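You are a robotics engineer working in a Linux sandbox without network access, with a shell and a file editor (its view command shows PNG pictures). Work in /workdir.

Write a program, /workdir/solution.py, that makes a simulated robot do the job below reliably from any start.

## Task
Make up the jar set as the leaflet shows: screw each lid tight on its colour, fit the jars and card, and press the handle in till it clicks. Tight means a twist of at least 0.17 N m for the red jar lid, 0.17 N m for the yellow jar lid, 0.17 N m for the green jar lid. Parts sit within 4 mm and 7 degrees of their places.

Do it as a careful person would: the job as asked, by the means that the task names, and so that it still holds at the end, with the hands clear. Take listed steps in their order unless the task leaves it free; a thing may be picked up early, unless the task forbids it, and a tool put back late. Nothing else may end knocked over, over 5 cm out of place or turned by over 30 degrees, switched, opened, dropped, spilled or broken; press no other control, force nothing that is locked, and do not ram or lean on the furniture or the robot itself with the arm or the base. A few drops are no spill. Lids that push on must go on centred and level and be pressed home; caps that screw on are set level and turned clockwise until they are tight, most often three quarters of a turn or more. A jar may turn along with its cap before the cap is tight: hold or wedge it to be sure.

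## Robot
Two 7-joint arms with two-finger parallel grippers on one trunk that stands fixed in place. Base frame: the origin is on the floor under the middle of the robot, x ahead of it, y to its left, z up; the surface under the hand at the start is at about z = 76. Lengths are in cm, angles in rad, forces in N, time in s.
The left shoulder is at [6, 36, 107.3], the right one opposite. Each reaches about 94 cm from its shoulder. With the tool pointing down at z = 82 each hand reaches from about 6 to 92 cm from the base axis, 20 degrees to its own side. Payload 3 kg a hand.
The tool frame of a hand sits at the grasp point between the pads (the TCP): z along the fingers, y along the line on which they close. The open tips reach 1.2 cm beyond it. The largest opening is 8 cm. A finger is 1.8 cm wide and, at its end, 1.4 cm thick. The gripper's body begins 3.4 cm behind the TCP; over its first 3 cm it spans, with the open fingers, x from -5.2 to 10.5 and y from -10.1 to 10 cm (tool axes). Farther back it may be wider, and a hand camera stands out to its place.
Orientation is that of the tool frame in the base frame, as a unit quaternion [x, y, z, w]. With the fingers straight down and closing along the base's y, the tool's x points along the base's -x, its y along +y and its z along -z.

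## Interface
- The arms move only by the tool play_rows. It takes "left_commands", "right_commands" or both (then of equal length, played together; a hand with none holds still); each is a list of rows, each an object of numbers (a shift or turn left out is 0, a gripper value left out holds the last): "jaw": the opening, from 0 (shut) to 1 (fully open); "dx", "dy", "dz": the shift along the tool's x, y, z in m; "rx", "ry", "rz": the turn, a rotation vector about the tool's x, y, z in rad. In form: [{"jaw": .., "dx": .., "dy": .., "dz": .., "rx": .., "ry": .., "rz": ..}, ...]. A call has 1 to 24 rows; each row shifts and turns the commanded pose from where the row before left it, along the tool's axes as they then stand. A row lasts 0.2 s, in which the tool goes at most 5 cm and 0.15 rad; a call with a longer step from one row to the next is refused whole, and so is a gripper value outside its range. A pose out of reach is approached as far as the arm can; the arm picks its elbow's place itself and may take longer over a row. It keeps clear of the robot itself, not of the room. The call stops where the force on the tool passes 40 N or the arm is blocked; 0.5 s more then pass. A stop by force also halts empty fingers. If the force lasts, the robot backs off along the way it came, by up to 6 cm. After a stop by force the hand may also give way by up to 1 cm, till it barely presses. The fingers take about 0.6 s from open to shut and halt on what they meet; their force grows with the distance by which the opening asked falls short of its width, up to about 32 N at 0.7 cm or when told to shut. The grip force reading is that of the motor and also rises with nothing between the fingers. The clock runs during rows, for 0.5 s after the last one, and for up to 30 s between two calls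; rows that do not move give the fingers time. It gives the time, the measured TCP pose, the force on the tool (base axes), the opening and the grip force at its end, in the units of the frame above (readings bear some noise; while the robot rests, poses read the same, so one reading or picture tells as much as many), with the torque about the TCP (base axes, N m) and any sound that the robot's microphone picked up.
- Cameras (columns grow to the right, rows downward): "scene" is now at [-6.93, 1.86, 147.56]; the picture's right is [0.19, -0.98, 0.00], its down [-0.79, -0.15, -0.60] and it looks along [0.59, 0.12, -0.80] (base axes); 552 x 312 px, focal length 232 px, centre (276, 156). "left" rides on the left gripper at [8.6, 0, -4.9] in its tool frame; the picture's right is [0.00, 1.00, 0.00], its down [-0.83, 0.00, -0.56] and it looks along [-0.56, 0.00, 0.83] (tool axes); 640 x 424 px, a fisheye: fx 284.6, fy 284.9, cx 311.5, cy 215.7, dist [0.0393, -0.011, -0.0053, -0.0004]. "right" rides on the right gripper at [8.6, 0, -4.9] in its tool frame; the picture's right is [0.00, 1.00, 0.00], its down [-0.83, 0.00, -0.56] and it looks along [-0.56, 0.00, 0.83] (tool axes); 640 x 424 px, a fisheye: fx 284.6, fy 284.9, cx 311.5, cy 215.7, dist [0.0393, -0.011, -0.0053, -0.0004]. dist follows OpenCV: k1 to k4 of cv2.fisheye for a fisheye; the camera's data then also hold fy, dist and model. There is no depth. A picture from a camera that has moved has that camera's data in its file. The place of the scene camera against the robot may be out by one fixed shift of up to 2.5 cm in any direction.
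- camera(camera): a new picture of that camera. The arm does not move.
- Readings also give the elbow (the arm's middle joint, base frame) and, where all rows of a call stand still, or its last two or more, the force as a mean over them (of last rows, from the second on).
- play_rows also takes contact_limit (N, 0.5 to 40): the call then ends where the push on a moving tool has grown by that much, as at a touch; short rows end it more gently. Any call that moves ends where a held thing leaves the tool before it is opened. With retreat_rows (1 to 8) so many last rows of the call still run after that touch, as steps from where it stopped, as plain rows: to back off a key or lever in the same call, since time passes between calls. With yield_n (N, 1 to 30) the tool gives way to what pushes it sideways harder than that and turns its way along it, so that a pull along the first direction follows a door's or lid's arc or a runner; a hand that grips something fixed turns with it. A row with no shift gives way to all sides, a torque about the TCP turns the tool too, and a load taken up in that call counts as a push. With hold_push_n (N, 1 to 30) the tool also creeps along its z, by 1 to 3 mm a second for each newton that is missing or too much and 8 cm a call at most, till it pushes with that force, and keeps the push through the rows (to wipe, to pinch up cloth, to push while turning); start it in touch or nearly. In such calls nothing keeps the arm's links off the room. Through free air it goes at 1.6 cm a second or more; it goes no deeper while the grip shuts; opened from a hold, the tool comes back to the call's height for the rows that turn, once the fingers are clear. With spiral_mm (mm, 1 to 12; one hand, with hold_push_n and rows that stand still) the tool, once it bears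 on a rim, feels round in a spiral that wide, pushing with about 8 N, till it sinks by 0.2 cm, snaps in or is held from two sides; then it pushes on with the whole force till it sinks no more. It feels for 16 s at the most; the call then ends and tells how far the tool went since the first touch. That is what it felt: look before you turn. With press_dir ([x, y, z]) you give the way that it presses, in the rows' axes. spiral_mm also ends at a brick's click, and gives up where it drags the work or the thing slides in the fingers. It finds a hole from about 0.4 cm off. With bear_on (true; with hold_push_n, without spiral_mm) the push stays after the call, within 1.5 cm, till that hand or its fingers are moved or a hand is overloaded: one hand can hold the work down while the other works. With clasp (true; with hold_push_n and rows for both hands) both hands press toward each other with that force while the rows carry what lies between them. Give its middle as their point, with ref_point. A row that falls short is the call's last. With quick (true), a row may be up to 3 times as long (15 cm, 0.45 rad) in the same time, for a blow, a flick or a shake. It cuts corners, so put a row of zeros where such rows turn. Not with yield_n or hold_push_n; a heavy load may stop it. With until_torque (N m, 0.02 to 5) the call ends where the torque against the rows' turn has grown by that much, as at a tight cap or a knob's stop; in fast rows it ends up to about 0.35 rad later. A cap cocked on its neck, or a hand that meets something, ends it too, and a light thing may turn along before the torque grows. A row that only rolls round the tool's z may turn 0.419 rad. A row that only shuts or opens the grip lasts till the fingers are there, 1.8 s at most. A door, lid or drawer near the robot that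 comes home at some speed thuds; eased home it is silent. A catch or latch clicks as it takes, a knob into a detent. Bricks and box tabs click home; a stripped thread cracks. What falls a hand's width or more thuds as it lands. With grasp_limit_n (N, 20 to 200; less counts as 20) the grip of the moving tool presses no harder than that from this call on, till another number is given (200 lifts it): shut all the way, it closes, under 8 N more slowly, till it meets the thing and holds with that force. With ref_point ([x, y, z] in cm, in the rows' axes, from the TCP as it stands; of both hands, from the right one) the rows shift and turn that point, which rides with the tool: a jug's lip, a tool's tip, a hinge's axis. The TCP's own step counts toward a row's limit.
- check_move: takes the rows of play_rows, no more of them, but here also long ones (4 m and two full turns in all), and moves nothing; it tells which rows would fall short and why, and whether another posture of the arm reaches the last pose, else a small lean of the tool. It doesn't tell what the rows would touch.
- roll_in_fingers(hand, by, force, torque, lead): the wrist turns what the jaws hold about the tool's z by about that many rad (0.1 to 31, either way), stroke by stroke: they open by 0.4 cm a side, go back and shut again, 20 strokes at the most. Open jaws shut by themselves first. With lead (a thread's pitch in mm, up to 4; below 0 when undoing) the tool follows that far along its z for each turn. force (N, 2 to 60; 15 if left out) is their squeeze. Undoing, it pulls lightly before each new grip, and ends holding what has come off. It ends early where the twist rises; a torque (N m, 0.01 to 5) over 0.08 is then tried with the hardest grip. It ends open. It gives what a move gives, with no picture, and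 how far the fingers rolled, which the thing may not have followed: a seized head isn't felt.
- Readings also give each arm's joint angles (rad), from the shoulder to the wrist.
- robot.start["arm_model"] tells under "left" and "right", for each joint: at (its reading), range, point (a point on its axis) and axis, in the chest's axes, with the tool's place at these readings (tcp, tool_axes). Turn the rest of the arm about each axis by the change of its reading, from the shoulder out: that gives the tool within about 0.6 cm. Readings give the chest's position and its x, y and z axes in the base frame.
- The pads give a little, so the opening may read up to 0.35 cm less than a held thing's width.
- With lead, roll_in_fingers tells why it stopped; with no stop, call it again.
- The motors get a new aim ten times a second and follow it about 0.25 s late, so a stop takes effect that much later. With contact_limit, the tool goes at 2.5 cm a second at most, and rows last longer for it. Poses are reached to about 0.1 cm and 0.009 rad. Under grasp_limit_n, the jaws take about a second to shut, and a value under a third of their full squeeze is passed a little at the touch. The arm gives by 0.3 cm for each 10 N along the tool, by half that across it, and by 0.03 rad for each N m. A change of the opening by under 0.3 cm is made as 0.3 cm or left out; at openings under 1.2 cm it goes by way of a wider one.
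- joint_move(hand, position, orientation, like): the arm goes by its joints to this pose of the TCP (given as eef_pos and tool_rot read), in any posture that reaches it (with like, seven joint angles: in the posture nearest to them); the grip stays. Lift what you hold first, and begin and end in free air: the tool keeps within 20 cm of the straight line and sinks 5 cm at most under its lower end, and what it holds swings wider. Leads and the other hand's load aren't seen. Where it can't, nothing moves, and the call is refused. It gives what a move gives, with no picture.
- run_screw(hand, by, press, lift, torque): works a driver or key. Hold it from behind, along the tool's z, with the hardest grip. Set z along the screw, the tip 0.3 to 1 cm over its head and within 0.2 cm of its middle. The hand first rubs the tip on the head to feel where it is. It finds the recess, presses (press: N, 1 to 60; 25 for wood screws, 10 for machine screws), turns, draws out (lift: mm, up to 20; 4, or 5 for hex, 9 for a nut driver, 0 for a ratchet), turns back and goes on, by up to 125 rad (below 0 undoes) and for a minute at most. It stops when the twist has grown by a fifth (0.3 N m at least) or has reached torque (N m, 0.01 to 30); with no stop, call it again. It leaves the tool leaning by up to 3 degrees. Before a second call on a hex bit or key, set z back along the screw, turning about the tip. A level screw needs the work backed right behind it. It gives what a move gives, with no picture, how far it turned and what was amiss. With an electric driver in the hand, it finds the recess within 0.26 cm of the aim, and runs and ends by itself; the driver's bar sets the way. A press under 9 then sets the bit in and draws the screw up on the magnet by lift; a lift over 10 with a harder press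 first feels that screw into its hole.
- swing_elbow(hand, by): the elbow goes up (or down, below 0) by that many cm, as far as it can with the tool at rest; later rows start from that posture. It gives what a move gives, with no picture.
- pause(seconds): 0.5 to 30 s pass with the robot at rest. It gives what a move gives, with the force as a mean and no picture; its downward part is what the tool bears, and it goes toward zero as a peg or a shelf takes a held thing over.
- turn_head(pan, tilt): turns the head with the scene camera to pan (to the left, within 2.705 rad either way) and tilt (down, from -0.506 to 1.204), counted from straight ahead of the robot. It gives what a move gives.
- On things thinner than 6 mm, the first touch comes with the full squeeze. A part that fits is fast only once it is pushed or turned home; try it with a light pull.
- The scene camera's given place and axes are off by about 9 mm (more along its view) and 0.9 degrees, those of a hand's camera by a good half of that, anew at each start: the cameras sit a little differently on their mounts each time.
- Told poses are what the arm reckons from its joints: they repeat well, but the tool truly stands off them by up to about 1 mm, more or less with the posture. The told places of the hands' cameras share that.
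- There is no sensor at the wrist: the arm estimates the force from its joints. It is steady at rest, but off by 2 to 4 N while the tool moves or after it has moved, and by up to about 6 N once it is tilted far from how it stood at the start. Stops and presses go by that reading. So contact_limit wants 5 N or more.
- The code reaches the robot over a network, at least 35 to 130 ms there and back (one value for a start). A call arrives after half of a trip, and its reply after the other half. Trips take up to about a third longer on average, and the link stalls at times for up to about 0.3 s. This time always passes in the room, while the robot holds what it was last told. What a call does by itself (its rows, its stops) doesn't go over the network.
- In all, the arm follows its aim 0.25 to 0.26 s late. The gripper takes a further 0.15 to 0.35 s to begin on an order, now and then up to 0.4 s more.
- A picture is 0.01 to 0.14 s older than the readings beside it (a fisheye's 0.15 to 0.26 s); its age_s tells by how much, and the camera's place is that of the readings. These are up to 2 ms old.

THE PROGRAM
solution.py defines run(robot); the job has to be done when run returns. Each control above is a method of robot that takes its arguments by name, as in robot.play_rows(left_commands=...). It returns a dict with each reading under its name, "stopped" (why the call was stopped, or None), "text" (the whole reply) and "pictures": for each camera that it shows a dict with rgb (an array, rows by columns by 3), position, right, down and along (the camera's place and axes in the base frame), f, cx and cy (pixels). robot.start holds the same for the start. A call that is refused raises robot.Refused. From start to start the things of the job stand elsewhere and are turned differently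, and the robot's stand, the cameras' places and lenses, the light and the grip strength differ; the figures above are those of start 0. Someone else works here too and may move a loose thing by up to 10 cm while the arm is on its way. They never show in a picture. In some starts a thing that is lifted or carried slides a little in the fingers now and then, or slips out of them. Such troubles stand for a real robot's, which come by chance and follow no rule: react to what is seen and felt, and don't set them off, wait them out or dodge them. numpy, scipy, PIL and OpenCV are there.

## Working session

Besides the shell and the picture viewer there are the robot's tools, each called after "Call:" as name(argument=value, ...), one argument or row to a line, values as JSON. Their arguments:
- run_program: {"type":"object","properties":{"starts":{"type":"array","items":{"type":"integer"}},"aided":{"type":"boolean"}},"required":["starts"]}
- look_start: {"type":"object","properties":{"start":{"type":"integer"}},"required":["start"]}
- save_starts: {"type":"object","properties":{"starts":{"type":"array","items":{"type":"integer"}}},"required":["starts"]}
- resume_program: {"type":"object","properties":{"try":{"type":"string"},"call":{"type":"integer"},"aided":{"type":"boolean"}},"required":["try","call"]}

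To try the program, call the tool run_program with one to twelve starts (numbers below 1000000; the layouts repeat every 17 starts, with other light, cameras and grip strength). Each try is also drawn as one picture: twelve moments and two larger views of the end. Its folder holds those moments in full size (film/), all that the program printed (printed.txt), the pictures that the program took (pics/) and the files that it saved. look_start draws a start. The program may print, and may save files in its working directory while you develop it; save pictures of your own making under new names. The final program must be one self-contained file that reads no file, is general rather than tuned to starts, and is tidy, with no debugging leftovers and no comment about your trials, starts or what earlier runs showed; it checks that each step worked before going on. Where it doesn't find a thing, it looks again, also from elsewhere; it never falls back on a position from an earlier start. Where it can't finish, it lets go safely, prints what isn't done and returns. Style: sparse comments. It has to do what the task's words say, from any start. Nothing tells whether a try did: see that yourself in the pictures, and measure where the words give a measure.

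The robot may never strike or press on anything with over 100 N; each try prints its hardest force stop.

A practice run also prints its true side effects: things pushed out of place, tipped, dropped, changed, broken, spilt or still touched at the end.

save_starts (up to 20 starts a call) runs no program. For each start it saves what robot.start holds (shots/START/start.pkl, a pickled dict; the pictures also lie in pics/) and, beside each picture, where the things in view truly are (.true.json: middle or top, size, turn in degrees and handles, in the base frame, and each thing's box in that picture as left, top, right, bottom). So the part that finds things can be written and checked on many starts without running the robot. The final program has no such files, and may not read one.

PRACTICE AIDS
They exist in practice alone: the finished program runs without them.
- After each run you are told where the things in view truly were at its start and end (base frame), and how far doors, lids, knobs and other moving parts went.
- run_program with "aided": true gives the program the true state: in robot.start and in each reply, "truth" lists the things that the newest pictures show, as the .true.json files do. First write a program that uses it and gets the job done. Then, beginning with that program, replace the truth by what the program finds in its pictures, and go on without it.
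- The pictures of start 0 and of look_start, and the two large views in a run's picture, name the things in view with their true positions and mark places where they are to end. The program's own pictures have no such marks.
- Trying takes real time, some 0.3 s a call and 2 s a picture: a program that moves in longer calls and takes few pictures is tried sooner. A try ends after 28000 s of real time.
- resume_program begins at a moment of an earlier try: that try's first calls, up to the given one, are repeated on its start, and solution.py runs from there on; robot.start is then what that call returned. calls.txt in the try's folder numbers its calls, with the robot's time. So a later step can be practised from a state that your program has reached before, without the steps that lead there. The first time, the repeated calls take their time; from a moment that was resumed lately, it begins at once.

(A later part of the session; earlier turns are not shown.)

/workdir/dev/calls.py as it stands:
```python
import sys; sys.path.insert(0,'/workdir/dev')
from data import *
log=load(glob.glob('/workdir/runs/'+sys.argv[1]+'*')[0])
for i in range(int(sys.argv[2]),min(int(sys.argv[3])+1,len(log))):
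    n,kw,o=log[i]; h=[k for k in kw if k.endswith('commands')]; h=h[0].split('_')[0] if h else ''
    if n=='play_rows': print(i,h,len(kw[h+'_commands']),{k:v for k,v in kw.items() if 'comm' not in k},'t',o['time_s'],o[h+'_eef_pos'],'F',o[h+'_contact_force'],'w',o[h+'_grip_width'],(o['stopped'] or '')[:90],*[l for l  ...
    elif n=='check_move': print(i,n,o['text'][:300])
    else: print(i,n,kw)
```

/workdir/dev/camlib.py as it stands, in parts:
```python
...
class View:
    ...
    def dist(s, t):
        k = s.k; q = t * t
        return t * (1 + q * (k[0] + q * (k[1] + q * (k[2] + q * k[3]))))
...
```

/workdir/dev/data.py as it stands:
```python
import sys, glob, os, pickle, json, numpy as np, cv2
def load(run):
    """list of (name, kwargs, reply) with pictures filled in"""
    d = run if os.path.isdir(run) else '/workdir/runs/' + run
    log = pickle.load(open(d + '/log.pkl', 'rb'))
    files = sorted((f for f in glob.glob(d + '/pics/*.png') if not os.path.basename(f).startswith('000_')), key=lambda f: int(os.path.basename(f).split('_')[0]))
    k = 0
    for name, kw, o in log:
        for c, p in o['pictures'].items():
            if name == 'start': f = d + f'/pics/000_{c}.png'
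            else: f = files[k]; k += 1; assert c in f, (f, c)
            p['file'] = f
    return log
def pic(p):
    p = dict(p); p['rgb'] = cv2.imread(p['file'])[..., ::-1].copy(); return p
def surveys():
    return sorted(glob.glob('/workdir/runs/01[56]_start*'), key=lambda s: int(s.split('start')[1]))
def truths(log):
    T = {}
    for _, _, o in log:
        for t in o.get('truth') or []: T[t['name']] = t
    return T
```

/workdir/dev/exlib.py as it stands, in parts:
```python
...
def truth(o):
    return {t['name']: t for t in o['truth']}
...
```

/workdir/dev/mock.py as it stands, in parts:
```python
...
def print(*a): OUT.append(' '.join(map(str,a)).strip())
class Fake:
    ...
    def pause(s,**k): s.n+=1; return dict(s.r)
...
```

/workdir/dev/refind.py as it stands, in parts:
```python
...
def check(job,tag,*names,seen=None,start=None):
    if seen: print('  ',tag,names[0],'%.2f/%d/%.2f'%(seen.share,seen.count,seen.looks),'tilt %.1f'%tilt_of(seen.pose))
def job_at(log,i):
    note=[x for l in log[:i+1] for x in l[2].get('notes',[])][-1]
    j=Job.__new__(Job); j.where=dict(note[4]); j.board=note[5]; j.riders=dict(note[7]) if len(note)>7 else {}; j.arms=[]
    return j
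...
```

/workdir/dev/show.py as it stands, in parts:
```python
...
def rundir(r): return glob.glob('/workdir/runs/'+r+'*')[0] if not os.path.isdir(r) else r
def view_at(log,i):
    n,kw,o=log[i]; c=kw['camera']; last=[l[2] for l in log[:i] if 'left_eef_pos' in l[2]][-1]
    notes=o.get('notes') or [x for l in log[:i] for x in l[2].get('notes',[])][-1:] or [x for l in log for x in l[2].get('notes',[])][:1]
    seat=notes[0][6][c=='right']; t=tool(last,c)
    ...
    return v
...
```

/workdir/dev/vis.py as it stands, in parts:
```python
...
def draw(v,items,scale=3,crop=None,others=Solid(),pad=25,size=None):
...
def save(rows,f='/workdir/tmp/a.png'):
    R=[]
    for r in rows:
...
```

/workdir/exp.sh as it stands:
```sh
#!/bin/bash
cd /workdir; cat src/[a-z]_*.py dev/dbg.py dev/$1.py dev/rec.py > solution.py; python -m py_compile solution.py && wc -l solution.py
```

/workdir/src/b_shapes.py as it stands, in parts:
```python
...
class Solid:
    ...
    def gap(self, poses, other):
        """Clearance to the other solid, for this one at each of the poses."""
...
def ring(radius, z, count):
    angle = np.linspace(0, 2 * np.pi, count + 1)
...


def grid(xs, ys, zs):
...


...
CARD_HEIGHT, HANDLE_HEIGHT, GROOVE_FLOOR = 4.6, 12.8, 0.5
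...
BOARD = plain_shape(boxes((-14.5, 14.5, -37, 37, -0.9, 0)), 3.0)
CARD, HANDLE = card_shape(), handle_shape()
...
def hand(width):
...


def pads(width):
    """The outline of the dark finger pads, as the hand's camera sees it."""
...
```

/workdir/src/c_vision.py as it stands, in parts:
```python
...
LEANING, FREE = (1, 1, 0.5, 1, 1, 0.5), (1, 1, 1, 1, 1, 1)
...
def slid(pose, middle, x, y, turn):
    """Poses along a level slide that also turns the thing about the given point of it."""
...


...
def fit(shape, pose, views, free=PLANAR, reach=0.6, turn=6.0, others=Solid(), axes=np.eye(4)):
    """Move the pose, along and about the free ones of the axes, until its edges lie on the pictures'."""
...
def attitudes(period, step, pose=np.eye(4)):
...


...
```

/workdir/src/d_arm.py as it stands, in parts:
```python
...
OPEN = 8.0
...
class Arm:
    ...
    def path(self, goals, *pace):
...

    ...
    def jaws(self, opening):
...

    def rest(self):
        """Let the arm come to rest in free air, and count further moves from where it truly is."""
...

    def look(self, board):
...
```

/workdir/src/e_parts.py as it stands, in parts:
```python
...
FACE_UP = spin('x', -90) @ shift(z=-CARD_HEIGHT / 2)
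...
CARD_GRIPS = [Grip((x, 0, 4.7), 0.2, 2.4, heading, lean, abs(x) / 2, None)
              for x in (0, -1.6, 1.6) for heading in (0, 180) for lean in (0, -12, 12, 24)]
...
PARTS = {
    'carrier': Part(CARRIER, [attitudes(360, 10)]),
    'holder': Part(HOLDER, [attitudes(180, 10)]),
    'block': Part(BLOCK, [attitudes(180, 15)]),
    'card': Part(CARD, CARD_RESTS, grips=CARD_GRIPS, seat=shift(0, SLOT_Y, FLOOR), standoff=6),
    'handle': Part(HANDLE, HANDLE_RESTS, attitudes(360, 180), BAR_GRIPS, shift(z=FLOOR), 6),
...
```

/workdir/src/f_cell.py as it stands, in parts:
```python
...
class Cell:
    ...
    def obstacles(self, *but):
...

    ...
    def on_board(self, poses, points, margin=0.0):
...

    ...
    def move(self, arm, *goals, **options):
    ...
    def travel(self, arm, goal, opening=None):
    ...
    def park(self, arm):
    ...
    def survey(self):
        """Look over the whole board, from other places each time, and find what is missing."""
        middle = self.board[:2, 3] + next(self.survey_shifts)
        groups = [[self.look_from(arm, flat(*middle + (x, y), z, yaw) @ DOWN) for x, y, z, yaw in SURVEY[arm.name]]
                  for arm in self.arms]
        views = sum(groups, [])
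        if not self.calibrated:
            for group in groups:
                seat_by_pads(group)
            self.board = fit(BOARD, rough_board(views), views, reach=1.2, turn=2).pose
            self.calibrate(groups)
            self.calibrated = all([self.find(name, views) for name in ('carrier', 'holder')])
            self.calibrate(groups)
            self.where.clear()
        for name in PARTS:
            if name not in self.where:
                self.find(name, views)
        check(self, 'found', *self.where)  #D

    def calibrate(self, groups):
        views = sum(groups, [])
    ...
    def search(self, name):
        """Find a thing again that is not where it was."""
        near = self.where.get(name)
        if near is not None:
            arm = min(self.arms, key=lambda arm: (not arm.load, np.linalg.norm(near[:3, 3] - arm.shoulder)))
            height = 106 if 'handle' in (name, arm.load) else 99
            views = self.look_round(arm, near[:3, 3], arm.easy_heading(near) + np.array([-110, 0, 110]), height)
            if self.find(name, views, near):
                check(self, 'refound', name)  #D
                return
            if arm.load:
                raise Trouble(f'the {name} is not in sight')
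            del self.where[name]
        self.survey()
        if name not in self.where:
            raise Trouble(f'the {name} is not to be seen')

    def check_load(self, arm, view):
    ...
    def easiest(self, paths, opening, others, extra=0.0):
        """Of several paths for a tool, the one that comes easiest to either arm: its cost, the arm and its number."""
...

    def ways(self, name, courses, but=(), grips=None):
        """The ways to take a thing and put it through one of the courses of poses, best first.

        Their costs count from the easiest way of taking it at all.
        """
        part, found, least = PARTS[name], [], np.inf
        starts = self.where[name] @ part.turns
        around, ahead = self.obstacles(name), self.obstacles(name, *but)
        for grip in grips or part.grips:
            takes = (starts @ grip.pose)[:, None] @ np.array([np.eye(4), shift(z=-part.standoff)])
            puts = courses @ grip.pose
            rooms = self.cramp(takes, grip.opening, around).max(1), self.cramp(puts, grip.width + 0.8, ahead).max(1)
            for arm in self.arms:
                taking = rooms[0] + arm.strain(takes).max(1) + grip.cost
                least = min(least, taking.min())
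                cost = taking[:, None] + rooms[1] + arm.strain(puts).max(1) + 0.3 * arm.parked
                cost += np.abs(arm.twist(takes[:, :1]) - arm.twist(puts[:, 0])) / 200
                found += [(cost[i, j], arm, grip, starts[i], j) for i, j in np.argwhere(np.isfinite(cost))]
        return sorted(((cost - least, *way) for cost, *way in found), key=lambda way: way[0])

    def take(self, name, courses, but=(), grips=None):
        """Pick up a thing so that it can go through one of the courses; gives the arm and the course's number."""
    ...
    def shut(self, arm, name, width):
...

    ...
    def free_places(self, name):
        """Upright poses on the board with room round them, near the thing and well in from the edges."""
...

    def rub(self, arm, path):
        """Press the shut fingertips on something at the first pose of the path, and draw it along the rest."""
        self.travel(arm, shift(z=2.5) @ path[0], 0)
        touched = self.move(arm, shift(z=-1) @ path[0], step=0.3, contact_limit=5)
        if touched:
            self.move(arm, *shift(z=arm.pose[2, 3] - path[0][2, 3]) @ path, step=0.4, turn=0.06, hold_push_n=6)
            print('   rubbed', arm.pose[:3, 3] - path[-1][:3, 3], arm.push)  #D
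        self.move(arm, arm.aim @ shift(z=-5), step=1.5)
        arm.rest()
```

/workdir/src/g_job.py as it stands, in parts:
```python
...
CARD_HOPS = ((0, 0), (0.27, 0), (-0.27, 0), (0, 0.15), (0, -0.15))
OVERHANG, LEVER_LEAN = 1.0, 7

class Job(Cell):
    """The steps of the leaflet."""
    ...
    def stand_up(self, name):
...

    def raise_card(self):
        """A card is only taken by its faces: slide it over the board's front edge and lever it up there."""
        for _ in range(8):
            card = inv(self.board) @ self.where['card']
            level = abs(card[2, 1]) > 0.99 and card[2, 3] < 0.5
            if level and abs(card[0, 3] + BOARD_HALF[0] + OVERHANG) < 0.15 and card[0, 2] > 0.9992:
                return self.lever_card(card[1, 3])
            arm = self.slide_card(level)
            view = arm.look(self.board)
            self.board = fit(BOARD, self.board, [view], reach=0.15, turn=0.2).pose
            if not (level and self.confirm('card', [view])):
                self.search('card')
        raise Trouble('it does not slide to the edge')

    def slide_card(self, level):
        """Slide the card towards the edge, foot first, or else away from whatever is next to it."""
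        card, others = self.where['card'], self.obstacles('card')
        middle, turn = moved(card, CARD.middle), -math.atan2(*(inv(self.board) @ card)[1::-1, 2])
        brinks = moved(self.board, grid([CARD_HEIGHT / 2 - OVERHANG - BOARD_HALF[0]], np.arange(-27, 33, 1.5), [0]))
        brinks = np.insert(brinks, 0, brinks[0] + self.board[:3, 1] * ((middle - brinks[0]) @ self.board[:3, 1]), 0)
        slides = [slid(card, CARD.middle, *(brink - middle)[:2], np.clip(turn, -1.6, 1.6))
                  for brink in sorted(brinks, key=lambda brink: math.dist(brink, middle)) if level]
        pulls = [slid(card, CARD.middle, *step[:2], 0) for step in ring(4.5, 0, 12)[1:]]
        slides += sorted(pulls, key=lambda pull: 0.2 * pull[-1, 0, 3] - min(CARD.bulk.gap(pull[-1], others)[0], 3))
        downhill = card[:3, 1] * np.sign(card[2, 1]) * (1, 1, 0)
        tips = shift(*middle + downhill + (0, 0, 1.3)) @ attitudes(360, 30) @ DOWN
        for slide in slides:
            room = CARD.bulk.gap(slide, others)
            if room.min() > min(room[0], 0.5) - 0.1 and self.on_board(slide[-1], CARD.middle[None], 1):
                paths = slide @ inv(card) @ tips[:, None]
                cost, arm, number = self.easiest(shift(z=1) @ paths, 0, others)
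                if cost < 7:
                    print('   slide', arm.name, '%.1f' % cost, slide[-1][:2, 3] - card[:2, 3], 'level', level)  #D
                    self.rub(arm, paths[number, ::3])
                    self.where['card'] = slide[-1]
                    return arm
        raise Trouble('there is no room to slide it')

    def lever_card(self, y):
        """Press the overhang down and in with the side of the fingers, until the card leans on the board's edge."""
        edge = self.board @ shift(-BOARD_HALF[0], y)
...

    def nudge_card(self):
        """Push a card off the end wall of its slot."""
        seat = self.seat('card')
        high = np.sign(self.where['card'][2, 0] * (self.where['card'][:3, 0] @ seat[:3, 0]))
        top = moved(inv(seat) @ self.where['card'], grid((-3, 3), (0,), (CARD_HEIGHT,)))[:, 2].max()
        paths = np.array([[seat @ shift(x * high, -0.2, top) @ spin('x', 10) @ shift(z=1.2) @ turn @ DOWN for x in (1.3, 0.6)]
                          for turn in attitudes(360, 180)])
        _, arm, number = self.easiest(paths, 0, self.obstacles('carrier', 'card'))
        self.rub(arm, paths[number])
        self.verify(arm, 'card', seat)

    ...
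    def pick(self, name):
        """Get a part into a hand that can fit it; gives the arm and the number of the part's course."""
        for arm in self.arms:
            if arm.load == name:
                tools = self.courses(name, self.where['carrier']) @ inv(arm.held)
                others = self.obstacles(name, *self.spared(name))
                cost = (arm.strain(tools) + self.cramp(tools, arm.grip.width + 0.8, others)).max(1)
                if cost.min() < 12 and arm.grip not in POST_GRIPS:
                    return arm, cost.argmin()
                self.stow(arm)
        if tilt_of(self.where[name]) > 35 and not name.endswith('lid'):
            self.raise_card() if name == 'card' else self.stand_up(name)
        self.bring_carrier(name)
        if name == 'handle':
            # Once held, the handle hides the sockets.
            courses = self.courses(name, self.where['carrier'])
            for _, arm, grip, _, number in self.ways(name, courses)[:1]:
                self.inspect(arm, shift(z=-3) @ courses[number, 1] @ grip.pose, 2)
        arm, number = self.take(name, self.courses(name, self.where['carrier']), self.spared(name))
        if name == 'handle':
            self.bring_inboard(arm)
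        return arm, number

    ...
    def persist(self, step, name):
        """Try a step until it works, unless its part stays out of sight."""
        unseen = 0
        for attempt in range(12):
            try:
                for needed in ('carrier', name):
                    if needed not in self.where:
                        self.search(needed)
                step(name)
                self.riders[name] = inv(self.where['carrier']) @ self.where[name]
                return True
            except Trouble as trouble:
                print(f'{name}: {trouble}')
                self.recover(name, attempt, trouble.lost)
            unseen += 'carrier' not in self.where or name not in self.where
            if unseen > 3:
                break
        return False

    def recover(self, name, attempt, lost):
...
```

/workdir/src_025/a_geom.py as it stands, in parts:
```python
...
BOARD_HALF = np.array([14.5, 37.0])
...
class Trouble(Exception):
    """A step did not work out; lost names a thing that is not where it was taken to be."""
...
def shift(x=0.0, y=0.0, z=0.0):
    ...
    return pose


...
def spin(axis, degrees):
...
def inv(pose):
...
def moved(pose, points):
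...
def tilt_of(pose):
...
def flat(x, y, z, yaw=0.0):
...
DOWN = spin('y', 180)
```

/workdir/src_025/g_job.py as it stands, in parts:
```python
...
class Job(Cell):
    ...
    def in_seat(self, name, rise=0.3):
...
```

View /workdir/tmp/a.png

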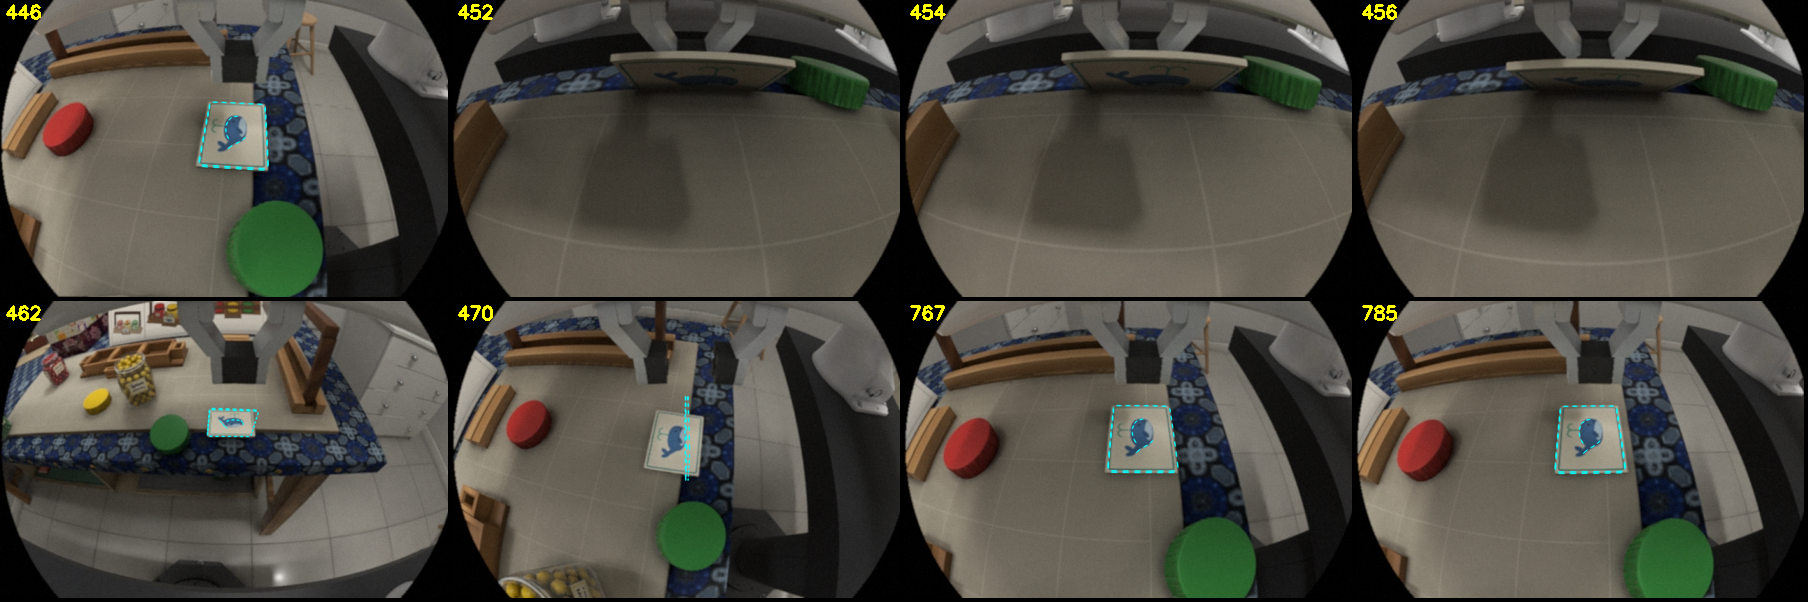

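```bash
cd /workdir && python - <<'EOF'
import re
s=open('src/g_job.py').read()
a=s.index("    def raise_card(self):"); b=s.index("    def nudge_card(self):")
new='''    def raise_card(self):
        """A card is only taken by its faces: slide its foot over the board's front edge and tip it up there."""
        for _ in range(8):
            card = inv(self.board) @ self.where['card']
            level = abs(card[2, 1]) > 0.99 and card[2, 3] < 0.5
            print('   card at %.2f %.1f' % (card[0, 3] + BOARD_HALF[0], np.degrees(math.atan2(card[1, 2], card[0, 2]))), level)  #D
            if level and abs(card[0, 3] + BOARD_HALF[0] + OVERHANG) < 0.15 and card[0, 2] > 0.998:
                return self.tip_card(self.board @ shift(-BOARD_HALF[0], card[1, 3]))
            self.slide_card(level)
            views = self.search('card')
            self.board = fit(BOARD, self.board, views, reach=0.15, turn=0.2).pose
        raise Trouble('it does not slide to the edge')

    def slide_card(self, level):
        """Slide the card towards the edge, foot first, or else away from whatever is next to it."""
        card, others = self.where['card'], self.obstacles('card')
        middle, turn = moved(card, CARD.middle), -math.atan2(*(inv(self.board) @ card)[1::-1, 2])
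        brinks = moved(self.board, grid([CARD_HEIGHT / 2 - OVERHANG - BOARD_HALF[0]], np.arange(-27, 33, 1.5), [0]))
        brinks = np.insert(brinks, 0, brinks[0] + self.board[:3, 1] * ((middle - brinks[0]) @ self.board[:3, 1]), 0)
        brinks = brinks[hand(OPEN).gap([flat(*brink, 90) @ shift(z=1) @ DOWN for brink in brinks], others) > 1]
        slides = [slid(card, CARD.middle, *(brink - middle)[:2], np.clip(turn, -1.6, 1.6))
                  for brink in sorted(brinks, key=lambda brink: math.dist(brink, middle)) if level]
        pulls = [slid(card, CARD.middle, *step[:2], 0) for step in ring(4.5, 0, 12)[1:]]
        slides += sorted(pulls, key=lambda pull: 0.2 * pull[-1, 0, 3] - min(CARD.bulk.gap(pull[-1], others)[0], 3))
        downhill = card[:3, 1] * np.sign(card[2, 1]) * (1, 1, 0)
        tips, opening = shift(*middle + downhill + (0, 0, 1.3)) @ attitudes(360, 30) @ DOWN, 2.6 * level
        for slide in slides:
            room = CARD.bulk.gap(slide, others)
            if room.min() > min(room[0], 0.5) - 0.1 and self.on_board(slide[-1], CARD.middle[None], 1):
                paths = slide @ inv(card) @ tips[:, None]
                cost, arm, number = self.easiest(shift(z=1) @ paths, opening, others)
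                if cost < 7:
                    print('   slide', arm.name, '%.1f' % cost, slide[-1][:2, 3] - card[:2, 3], 'turn %.0f' % np.degrees(turn))  #D
                    self.rub(arm, paths[number, ::3], opening)
                    self.where['card'] = slide[-1]
                    return
        raise Trouble('there is no room to slide it')

    def tip_card(self, edge):
        """One finger presses the overhang down; the other comes in under the raised end and lifts it upright."""
        pressing, upright = edge @ shift(-0.6, 0, -0.35) @ spin('y', -10), edge @ flat(-0.75, 0, -0.9, -90)
        openings = np.arange(4.7, 3, -0.4)
        grips = [grip for grip in CARD_GRIPS if not grip.cost]
        paths = np.array([[*(pressing @ flat(opening / 2, 0, 1.25, -90) @ shift(z=-grip.pose[2, 3]) @ grip.pose
                             for opening in openings), shift(0.25, 0, -1.6) @ upright @ grip.pose, upright @ grip.pose]
                          for grip in grips])
        cost, arm, number = self.easiest(shift(z=1) @ paths, openings[0], self.obstacles('card'))
        if cost > 9:
            raise Trouble('there is no room to tip it up')
        first, *inward, under, top = paths[number]
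        self.travel(arm, shift(z=3) @ first, openings[0])
        self.move(arm, shift(z=0.9) @ first, step=0.5)
        arm.look(self.board)  #D
        self.move(arm, first, step=0.08, contact_limit=6)
        print('   tipped', (inv(edge) @ arm.pose)[:3, 3], (inv(edge) @ first)[:3, 3])  #D
        arm.look(self.board)  #D
        for pose, opening in zip(inward, openings[1:]):
            self.move(arm, pose)
            arm.jaws(opening)
        arm.look(self.board)  #D
        self.move(arm, under, step=0.25, turn=0.03)  #D
        arm.look(self.board)  #D
        self.move(arm, under, top, step=0.25, turn=0.03)
        arm.look(self.board)  #D
        self.where['card'] = upright
        self.shut(arm, 'card', grips[number].width)
        arm.load, arm.grip, arm.held = 'card', grips[number], inv(arm.pose) @ upright
        self.move(arm, shift(z=5) @ arm.aim, step=1)
        arm.look(self.board)  #D

'''
s=s[:a]+new+s[b:]
s=s.replace("OVERHANG, LEVER_LEAN = 1.0, 7","OVERHANG = 1.05")
s=s.replace('''        for arm in self.arms:
            if arm.load == name:
                tools''','''        if name == 'card' and tilt_of(self.where[name]) > 35:
            self.raise_card()
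        for arm in self.arms:
            if arm.load == name:
                tools''')
s=s.replace("            self.raise_card() if name == 'card' else self.stand_up(name)\n","            self.stand_up(name)\n")
s=s.replace("        self.rub(arm, paths[number])\n","        self.rub(arm, paths[number], 0)\n")
open('src/g_job.py','w').write(s)
s=open('src/f_cell.py').read()
s=s.replace('''    def rub(self, arm, path):
        """Press the shut fingertips on''','''    def rub(self, arm, path, opening):
        """Press the fingertips on''')
s=s.replace("self.travel(arm, shift(z=2.5) @ path[0], 0)","self.travel(arm, shift(z=2.5) @ path[0], opening)")
s=s.replace("step=0.4, turn=0.06, hold_push_n=6)","step=0.4, turn=0.06, hold_push_n=6 + 2 * opening)")
s=s.replace('''        """Find a thing again that is not where it was."""''','''        """Find a thing again that is not where it was; gives the pictures."""''')
s=s.replace('''                check(self, 'refound', name)  #D
                return
''','''                check(self, 'refound', name)  #D
                return views
''')
s=s.replace('''        self.survey()
        if name not in self.where:
            raise Trouble(f'the {name} is not to be seen')
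''','''        views = self.survey()
        if name not in self.where:
            raise Trouble(f'the {name} is not to be seen')
        return views
''')
s=s.replace('''        check(self, 'found', *self.where)  #D
''','''        check(self, 'found', *self.where)  #D
        return views
''')
open('src/f_cell.py','w').write(s)
EOF
for r in 103 109 112 115 116 117 118 122; do echo $r $(grep "way card\|drag" runs/025_start$r/debug.txt | head -3 | tr '\n' ' ') $(grep "confirm green lid" runs/025_start$r/debug.txt | tail -1 | cut -c1-8); done; sed -n '1,3p;440,445p' runs/025_start103/calls.txt | cut -c1-150; python dev/calls.py 025_start103 436 442
```

```text
103 [383] drag 0.031450678115981644 left [ 0. -12.] 50.0 [402] way card right 3.0 grip 12 twist 25 -46 [383]
109 [429] drag -0.0371319789349546 left [0. 0.] -50.0 [443] way card left 2.9 grip 8 twist -5 117 [429]
112 [399] way card right 3.1 grip 12 twist 22 -89 [396]
115 [424] way card right 1.1 grip 12 twist 26 -0 [421]
116 [28] drag -3.275 left [ 9. 20.] 0.0 [448] way card left 2.2 grip 0 twist -12 130 [447]
117 [411] way card left 1.4 grip 0 twist -12 89 [408]
118 [422] drag -0.0985258952442162 left [-3. 0.] 25.0 [438] way card right 3.6 grip 12 twist 23 -71 [422]
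122 [453] way card left 2.5 grip 0 twist -8 -138 [452]
1 3.1 s play_rows
2 4.1 s pause
3 7.3 s play_rows
440 608.0 s pause
441 608.1 s camera
442 609.3 s play_rows
443 611.5 s play_rows
444 612.6 s play_rows
445 615.4 s play_rows
436 right 15 {} t 601.9 [71.48, -30.56, 99.5] F [-0.9, -0.6, 0.4] w 0.73 
437 pause {'seconds': 0.5}
438 camera {'camera': 'right'}
439 right 15 {} t 607.0 [71.51, -21.4, 95.71] F [-0.5, -1.8, -0.3] w 4.64 
440 pause {'seconds': 0.5}
441 camera {'camera': 'right'}
442 right 3 {} t 609.3 [71.57, -21.54, 93.54] F [-1.0, -0.8, 0.7] w 4.64 
```

```bash
cd /workdir && cat > dev/ex8.py <<'EOF'


def drop(job, name, height, rng):
    places = job.free_places(name)
    places = places[rng.permutation(len(places))[:30]]
    arm, number = job.take(name, places[:, None])
    job.travel(arm, shift(z=height) @ places[number] @ spin('x', rng.choice([-14, 14])) @ inv(arm.held))
    arm.load = None
    arm.jaws(6)
    arm.rest()
    job.move(arm, shift(z=5) @ arm.aim)
    job.search(name)

def run(robot):
    start = robot.pause(seconds=0.5)
    start['pictures'] = {c: robot.camera(camera=c)['pictures'][c] for c in ('scene', 'left', 'right')}
    robot.start = start
    job = Job(robot)
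    for arm in job.arms:
        arm.plain = [0.185, -0.01, 0.093, 2.056, 0.0, 1.094, 0.274] if arm.name == 'left' else [0.15, -0.243, 0.129, 2.262, 0.035, 1.121, 0.26]
        arm.jaws(8)
    rng = np.random.default_rng(int(robot.start['left_eef_pos'][0] * 100) + SEED)
    job.survey()
    for name in job.where:
        if PARTS[name].seat is not None and job.in_seat(name): job.riders[name] = inv(job.where['carrier']) @ job.where[name]
    print('riders', list(job.riders))
    for name, step in TRIALS(job):
        try:
            drop(job, name, 3.0, rng)
        except Trouble as t:
            print('drop:', t); job.recover(name, 0, name)
        print('RESULT', name, job.persist(step, name))
    for arm in job.arms: job.park(arm)
TRIALS = lambda job: [('card', job.fit_card), ('handle', job.fit_handle)]
SEED = 0
EOF
sed -i 's/for attempt in range(12):/for attempt in range(TRIES):/; s/^OVERHANG = 1.05/OVERHANG, TRIES = 1.05, 12/' src/g_job.py; echo "TRIES = 3" >> dev/ex8.py; ./exp.sh ex8
```

```text
1815 solution.py
```

Call:
resume_program(
  try="025_start115",
  call=421,
  aided=true,
)

```text
start 115: the program ran to its end; ended at 1332 s after 393 calls; force stops 1, the hardest at 40 N; side effects: none; picture: runs/027_start115/film.png
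truly, at the start (base frame, cm): wooden jar carrier middle [63.6, 6.0, 78.4], turned -90.0 degrees; red sweet jar middle [72.2, 22.8, 80.5], turned 105.0 degrees; yellow sweet jar middle [52.4, 4.4, 80.5], turned 157.0 degrees; green sweet jar middle [44.1, 25.7, 80.2], turned -77.0 degrees; whale card middle [70.0, -15.0, 79.7], turned -90.0 degrees; red jar lid middle [44.1, 0.0, 77.3], turned -133.0 degrees; yellow jar lid middle [47.5, 13.7, 77.7], turned 39.0 degrees; green jar lid middle [49.0, -8.1, 77.7], turned 7.0 degrees; carrying handle middle [61.5, -26.5, 83.8], turned 0.0 degrees; handle holder middle [61.5, -26.5, 77.9], turned 0.0 degrees; beige work board middle [60.5, 6.0, 76.4], turned -90.0 degrees; slotted block middle [70.0, -15.0, 77.7], turned -90.0 degrees
truly, at the end (base frame, cm): wooden jar carrier middle [63.8, 5.9, 78.4], turned -93.0 degrees; red sweet jar middle [65.1, 12.4, 81.3], turned 82.0 degrees; yellow sweet jar middle [64.8, 5.8, 81.3], turned 173.0 degrees; green sweet jar middle [64.3, -0.8, 81.3], turned -97.0 degrees; whale card middle [46.2, -4.1, 77.1], turned 86.0 degrees; red jar lid middle [65.1, 12.4, 84.5], turned 128.0 degrees; yellow jar lid middle [64.8, 5.8, 84.5], turned -39.0 degrees; green jar lid middle [64.3, -0.8, 84.5], turned -68.0 degrees; carrying handle middle [54.1, -4.7, 82.0], turned 9.0 degrees; handle holder middle [61.6, -26.6, 77.9], turned 0.0 degrees
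[33] riders []
[147] card: the fingers closed to 0.0 cm
[218] card: the fingers closed to 0.0 cm
[362] card: it does not slide to the edge
[365] RESULT card False
[390] handle: no way to take the handle to its place
[393] handle: no way to take the handle to its place
[393] handle: no way to take the handle to its place
[393] RESULT handle False
```

```bash
cd /workdir; grep -v "confirm" runs/027_start115/debug.txt | cut -c1-150 | head -90; ls runs/027_start115/pics | head -8;  ls runs/027_start115/pics | wc -l
```

```text
[33]    found carrier was (-2.37 -32.73 -0.77 -86.9 19.3)
[33]    found block was (0.06 0.00 0.05 0.1 0.0)
[33]    found card was (0.06 -0.01 -0.00 0.2 0.0)
[33]    found handle was (0.00 0.05 0.07 0.1 0.1)
[33]    found red jar was (0.03 0.01 -0.03 -0.0 0.9)
[33]    found yellow jar was (0.01 -0.06 -0.01 -1.6 0.9)
[33]    found green jar was (0.06 -0.06 -0.03 -1.1 2.0)
[33] riders []
[34]    way card right 0.6 grip 12 twist 26 20
[59]    refound card was (-0.01 0.06 0.00 -179.7 0.0)
[59]    card at 13.16 -179.7 True
[59]    slide right 0.5 [-11.99   2.28] turn 180
[64]    rubbed [0.3  0.11 0.05] 12.0
[75]    refound card was (0.02 0.04 0.00 -179.6 -0.0)
[75]    card at 1.48 -89.6 True
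[75]    slide right 0.4 [-2.53 -2.3 ] turn 90
[80]    rubbed [0.01 0.08 0.06] 12.7
[92]    refound card was (0.01 0.01 0.00 179.8 -0.0)
[92]    card at -0.86 -12.2 True
[92]    slide right 0.3 [-0.19 -0.48] turn 12
[96]    rubbed [ 0.09 -0.04  0.06] 12.8
[108]    refound card was (0.03 0.01 0.00 179.8 -0.0)
[108]    card at -0.86 -6.2 True
[108]    slide right 0.3 [-0.19 -0.25] turn 6
[112]    rubbed [0.13 0.03 0.06] 12.2
[124]    refound card was (-0.02 0.06 0.00 -179.9 -0.0)
[124]    card at -1.00 -2.9 True
[132]    tipped [1.52 0.02 1.41] [1.5  0.   1.29]
[147] card: the fingers closed to 0.0 cm
[163]    refound card was (-0.03 0.02 0.00 -179.7 -0.0)
[163]    card at -2.21 0.4 True
[163]    slide right 0.3 [1.16 0.01] turn -0
[167]    rubbed [-0.09  0.01  0.05] 10.5
[179]    refound card was (-0.01 0.07 0.19 170.7 3.0)
[179]    card at -1.22 0.3 False
[179]    slide right 0.3 [0.  4.5] turn -0
[183]    rubbed [ 0.16 -0.11 -0.1 ] 9.5
[195]    refound card was (-0.03 0.06 0.00 -179.5 -0.0)
[195]    card at -0.97 -0.5 True
[203]    tipped [ 1.52 -0.05  1.41] [1.5  0.   1.29]
[218] card: the fingers closed to 0.0 cm
[234]    refound card was (-0.00 -0.03 0.11 180.0 1.9)
[234]    card at -2.73 0.2 False
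[234]    slide right 0.3 [2.25 3.9 ] turn -0
[238]    rubbed [ 0.03 -0.17  0.06] 3.9
[250]    refound card was (-0.02 0.02 0.00 -179.6 -0.0)
[250]    card at -0.77 0.4 True
[250]    slide right 0.3 [-0.28  0.02] turn -0
[254]    rubbed [0.25 0.   0.07] 10.8
[266]    refound card was (0.01 0.01 0.00 -180.0 -0.0)
[266]    card at -0.85 0.0 True
[266]    slide right 0.3 [-0.2  0. ] turn -0
[270]    rubbed [ 0.2  -0.01  0.08] 9.6
[282]    refound card was (0.02 0.03 0.00 180.0 -0.0)
[282]    card at -0.83 -0.0 True
[282]    slide right 0.3 [-0.22 -0.  ] turn 0
[286]    rubbed [0.26 0.01 0.07] 11.1
[298]    refound card was (0.04 0.01 0.00 -180.0 -0.0)
[298]    card at -0.82 0.0 True
[298]    slide right 0.3 [-0.23  0.  ] turn -0
[302]    rubbed [ 0.21 -0.01  0.07] 11.0
[314]    refound card was (-0.01 0.04 0.00 179.8 0.0)
[314]    card at -0.87 -0.3 True
[314]    slide right 0.3 [-0.18 -0.01] turn 0
[318]    rubbed [ 0.22 -0.03  0.08] 12.6
[330]    refound card was (0.00 0.08 0.00 -179.2 -0.0)
[330]    card at -0.85 -0.3 True
[330]    slide right 0.3 [-0.2  -0.01] turn 0
[334]    rubbed [ 0.19 -0.    0.07] 12.1
[346]    refound card was (-0.02 0.06 0.00 -179.1 -0.0)
[346]    card at -0.86 -0.2 True
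[346]    slide right 0.3 [-0.19 -0.01] turn 0
[350]    rubbed [-0.01  0.01  0.06] 6.0
[362]    refound card was (-0.00 0.07 0.00 -179.4 -0.0)
[362] card: it does not slide to the edge
[365] RESULT card False
[366]    way handle right 1.0 grip 0 twist -55 -42
[390]    refound handle was (8.64 -25.89 -3.26 -9.4 3.5)
[390] handle: no way to take the handle to its place
[393] handle: no way to take the handle to its place
[393] handle: no way to take the handle to its place
[393] RESULT handle False
466_left.json
466_left.png
468_scene.json
468_scene.png
469_left.json
469_left.png
470_right.json
470_right.png
160
```

```bash
cd /workdir && python dev/calls.py 027_start115 125 148; ls runs/027_start115/pics | head -12 | tr '\n' ' '; python - <<'EOF'
import pickle
log=pickle.load(open('/workdir/runs/027_start115/log.pkl','rb'))
print([(i,n,list(o['pictures'])) for i,(n,k,o) in enumerate(log[:12])])
print(log[0][2].keys())
EOF
```

```text
466_left.json 466_left.png 468_scene.json 468_scene.png 469_left.json 469_left.png 470_right.json 470_right.png 476_left.json 476_left.png 479_left.json 479_left.png [(0, 'start', ['left']), (1, 'pause', []), (2, 'camera', ['scene']), (3, 'camera', ['left']), (4, 'camera', ['right']), (5, 'play_rows', []), (6, 'play_rows', []), (7, 'play_rows', []), (8, 'play_rows', []), (9, 'pause', []), (10, 'camera', ['left']), (11, 'play_rows', [])]
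dict_keys(['stopped', 'text', 'time_s', 'left_eef_pos', 'left_tool_rot', 'left_contact_force', 'left_ft_torque', 'left_grip_width', 'left_gripper_force', 'left_joint angles', 'left_elbow', 'right_eef_pos', 'right_tool_rot', 'right_contact_force', 'right_ft_torque', 'right_grip_width', 'right_gripper_force', 'right_joint angles', 'right_elbow', 'chest position', 'chest axes', 'head pan, tilt', 'taken', 'truth', 'pictures', 'arm_model'])Traceback (most recent call last):
  File "/workdir/dev/calls.py", line 3, in <module>
    log=load(glob.glob('/workdir/runs/'+sys.argv[1]+'*')[0])
  File "/workdir/dev/data.py", line 11, in load
    else: f = files[k]; k += 1; assert c in f, (f, c)
                                       ^^^^^^
AssertionError: ('/workdir/runs/027_start115/pics/466_left.png', 'scene')
```

```bash
cd /workdir && python - <<'EOF'
s=open('dev/data.py').read()
s=s.replace("""    k = 0
""","""    k = 0
    resumed = not os.path.exists(d + '/pics/000_left.png')
    if resumed: k = len(log[0][2]['pictures']); log[0][2]['pictures'] = {}
""")
s=s.replace("""    return log
def pic""","""    if resumed: log[0][2]['pictures'] = {c: p for l in log[2:5] for c, p in l[2]['pictures'].items()}
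    return log
def pic""")
open('dev/data.py','w').write(s)
EOF
python dev/calls.py 027_start115 128 148; python dev/show.py 027_start115 3 0.9 131 133 142 144 146 163
```

```text
128 left 21 {} t 841.3 [47.63, -12.0, 81.19] F [0.5, -1.0, 0.2] w 4.69 
129 pause {'seconds': 0.5}
130 left 5 {} t 844.0 [47.55, -11.92, 79.08] F [0.1, -1.2, 0.7] w 4.69 
131 camera {'camera': 'left'}
132 left 12 {'contact_limit': 6} t 847.1 [47.6, -11.91, 78.31] F [-0.3, -1.7, 2.6] w 4.69 
133 camera {'camera': 'left'}
134 left 1 {} t 848.0 [47.42, -11.88, 78.17] F [0.1, -1.7, 1.6] w 4.69 
135 left 1 {} t 849.2 [47.4, -11.9, 78.25] F [-0.7, -1.9, 2.3] w 4.3 
136 left 1 {} t 850.0 [47.17, -11.85, 78.16] F [-0.7, -0.9, 2.0] w 4.3 
137 left 1 {} t 851.2 [47.2, -11.91, 78.26] F [-1.1, -0.7, 3.1] w 3.92 
138 left 1 {} t 852.0 [47.03, -11.9, 78.19] F [-0.3, -1.0, 1.9] w 3.88 
139 left 1 {} t 853.2 [46.92, -11.92, 78.2] F [-2.1, -1.0, 3.3] w 3.53 
140 left 1 {} t 854.0 [46.84, -11.91, 78.17] F [1.2, -0.9, 2.9] w 3.5 
141 left 1 {} t 855.2 [46.83, -11.88, 78.33] F [-1.0, -0.9, 0.8] w 3.11 stopped in row 1 (left hand): the force on the tool passed its limit at 40 N (the readings
142 camera {'camera': 'left'}
143 left 7 {} t 857.3 [45.66, -11.96, 79.47] F [0.1, -1.5, 1.6] w 3.11 
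144 camera {'camera': 'left'}
145 left 8 {} t 859.6 [45.4, -11.94, 81.01] F [0.3, -2.2, 0.4] w 3.11 
146 camera {'camera': 'left'}
147 left 1 {} t 860.9 [45.4, -11.94, 81.0] F [0.4, -2.2, 0.5] w 0.0 
148 pause {'seconds': 0.5}
```

View /workdir/tmp/a.png

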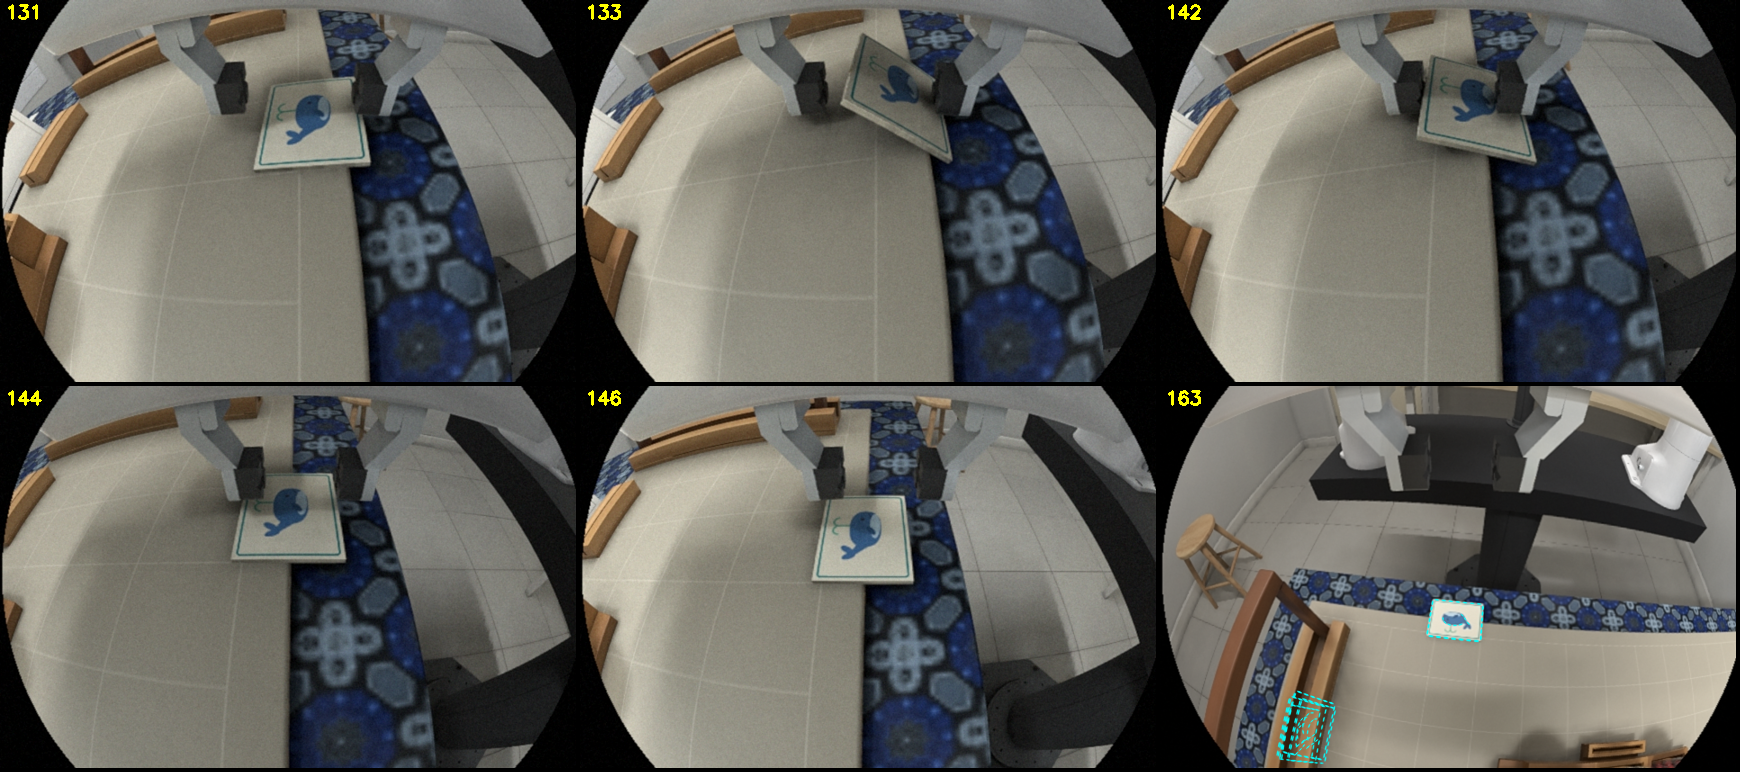

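```bash
cd /workdir && cat > dev/tipm.py <<'EOF'
import sys; sys.path.insert(0,'/workdir/dev')
from refind import *
log=load(rundir(sys.argv[1])); I=[]
for i in map(int,sys.argv[2:]):
    v=view_at(log,i); j=job_at(log,i)
    y=(inv(j.board)@v.tool)[1,3]; edge=j.board@shift(-14.5,y)
    best=None
    for a in range(0,91,8):
      for o in (0.8,1.3,1.9):
        p=edge@spin('y',-a)@shift(2.3-o,0,0.1)@spin('z',-90)@FACE_UP
        s=fit(CARD,p,[v],FREE,0.3,5)
        if best is None or s.count>best.count: best=s
    c=inv(edge)@best.pose; t=inv(edge)@v.tool
    ends=moved(t,[(0,-v.width/2,1.2),(0,v.width/2,1.2)]); ends=ends[np.argsort(ends[:,0])]
    tr=v.truth.get('whale card')
    print(i,'n',best.count,'angle %.1f'%(90-tilt_of(c)),'foot',c[:3,3],'top',moved(c,(0,0,4.6)),'tips',ends[:,[0,2]].ravel(),tr and (90-tr['tilt'],moved(inv(edge),tr['centre'])), 'fit mid',moved(c,(0,0,2.3)))
    I.append(draw(v,[(CARD,best.pose),(pads(v.width),v.tool)],crop=True,size=560,pad=50))
save([I[k:k+3] for k in range(0,len(I),3)])
EOF
python dev/tipm.py 027_start115 131 133 142 202 204 213
```

```text
131 n 35 angle 0.0 foot [-1.07  0.03  0.28] top [ 3.52 -0.21  0.28] tips [-0.65  0.59  3.96  1.41] (0, array([ 1.29, -0.18,  0.1 ])) fit mid [ 1.22 -0.09  0.28]
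133 n 37 angle 42.5 foot [-1.    0.07 -0.52] top [ 2.37 -0.25  2.59] tips [-0.6  -0.18  4.01  0.64] (43, array([ 0.69, -0.19,  0.9 ])) fit mid [ 0.69 -0.09  1.04]
142 n 30 angle 26.0 foot [-1.88 -0.08 -0.62] top [ 2.26 -0.12  1.4 ] tips [-0.6  -0.02  2.46  0.52] (27, array([ 0.19, -0.12,  0.3 ])) fit mid [ 0.19 -0.1   0.39]
202 n 36 angle -0.1 foot [-1.02 -0.02  0.29] top [ 3.58 -0.06  0.28] tips [-0.57  0.54  4.05  1.35] (0, array([ 1.38, -0.11,  0.1 ])) fit mid [ 1.28 -0.04  0.28]
204 n 34 angle 42.2 foot [-1.12  0.11 -0.62] top [2.28 0.07 2.47] tips [-0.58 -0.18  4.04  0.63] (43, array([ 0.58, -0.03,  0.8 ])) fit mid [0.58 0.09 0.93]
213 n 28 angle 30.9 foot [-1.65  0.01 -0.72] top [ 2.28 -0.36  1.65] tips [-0.51 -0.03  2.56  0.49] (35, array([ 0.48, -0.06,  0.5 ])) fit mid [ 0.31 -0.18  0.47]
```

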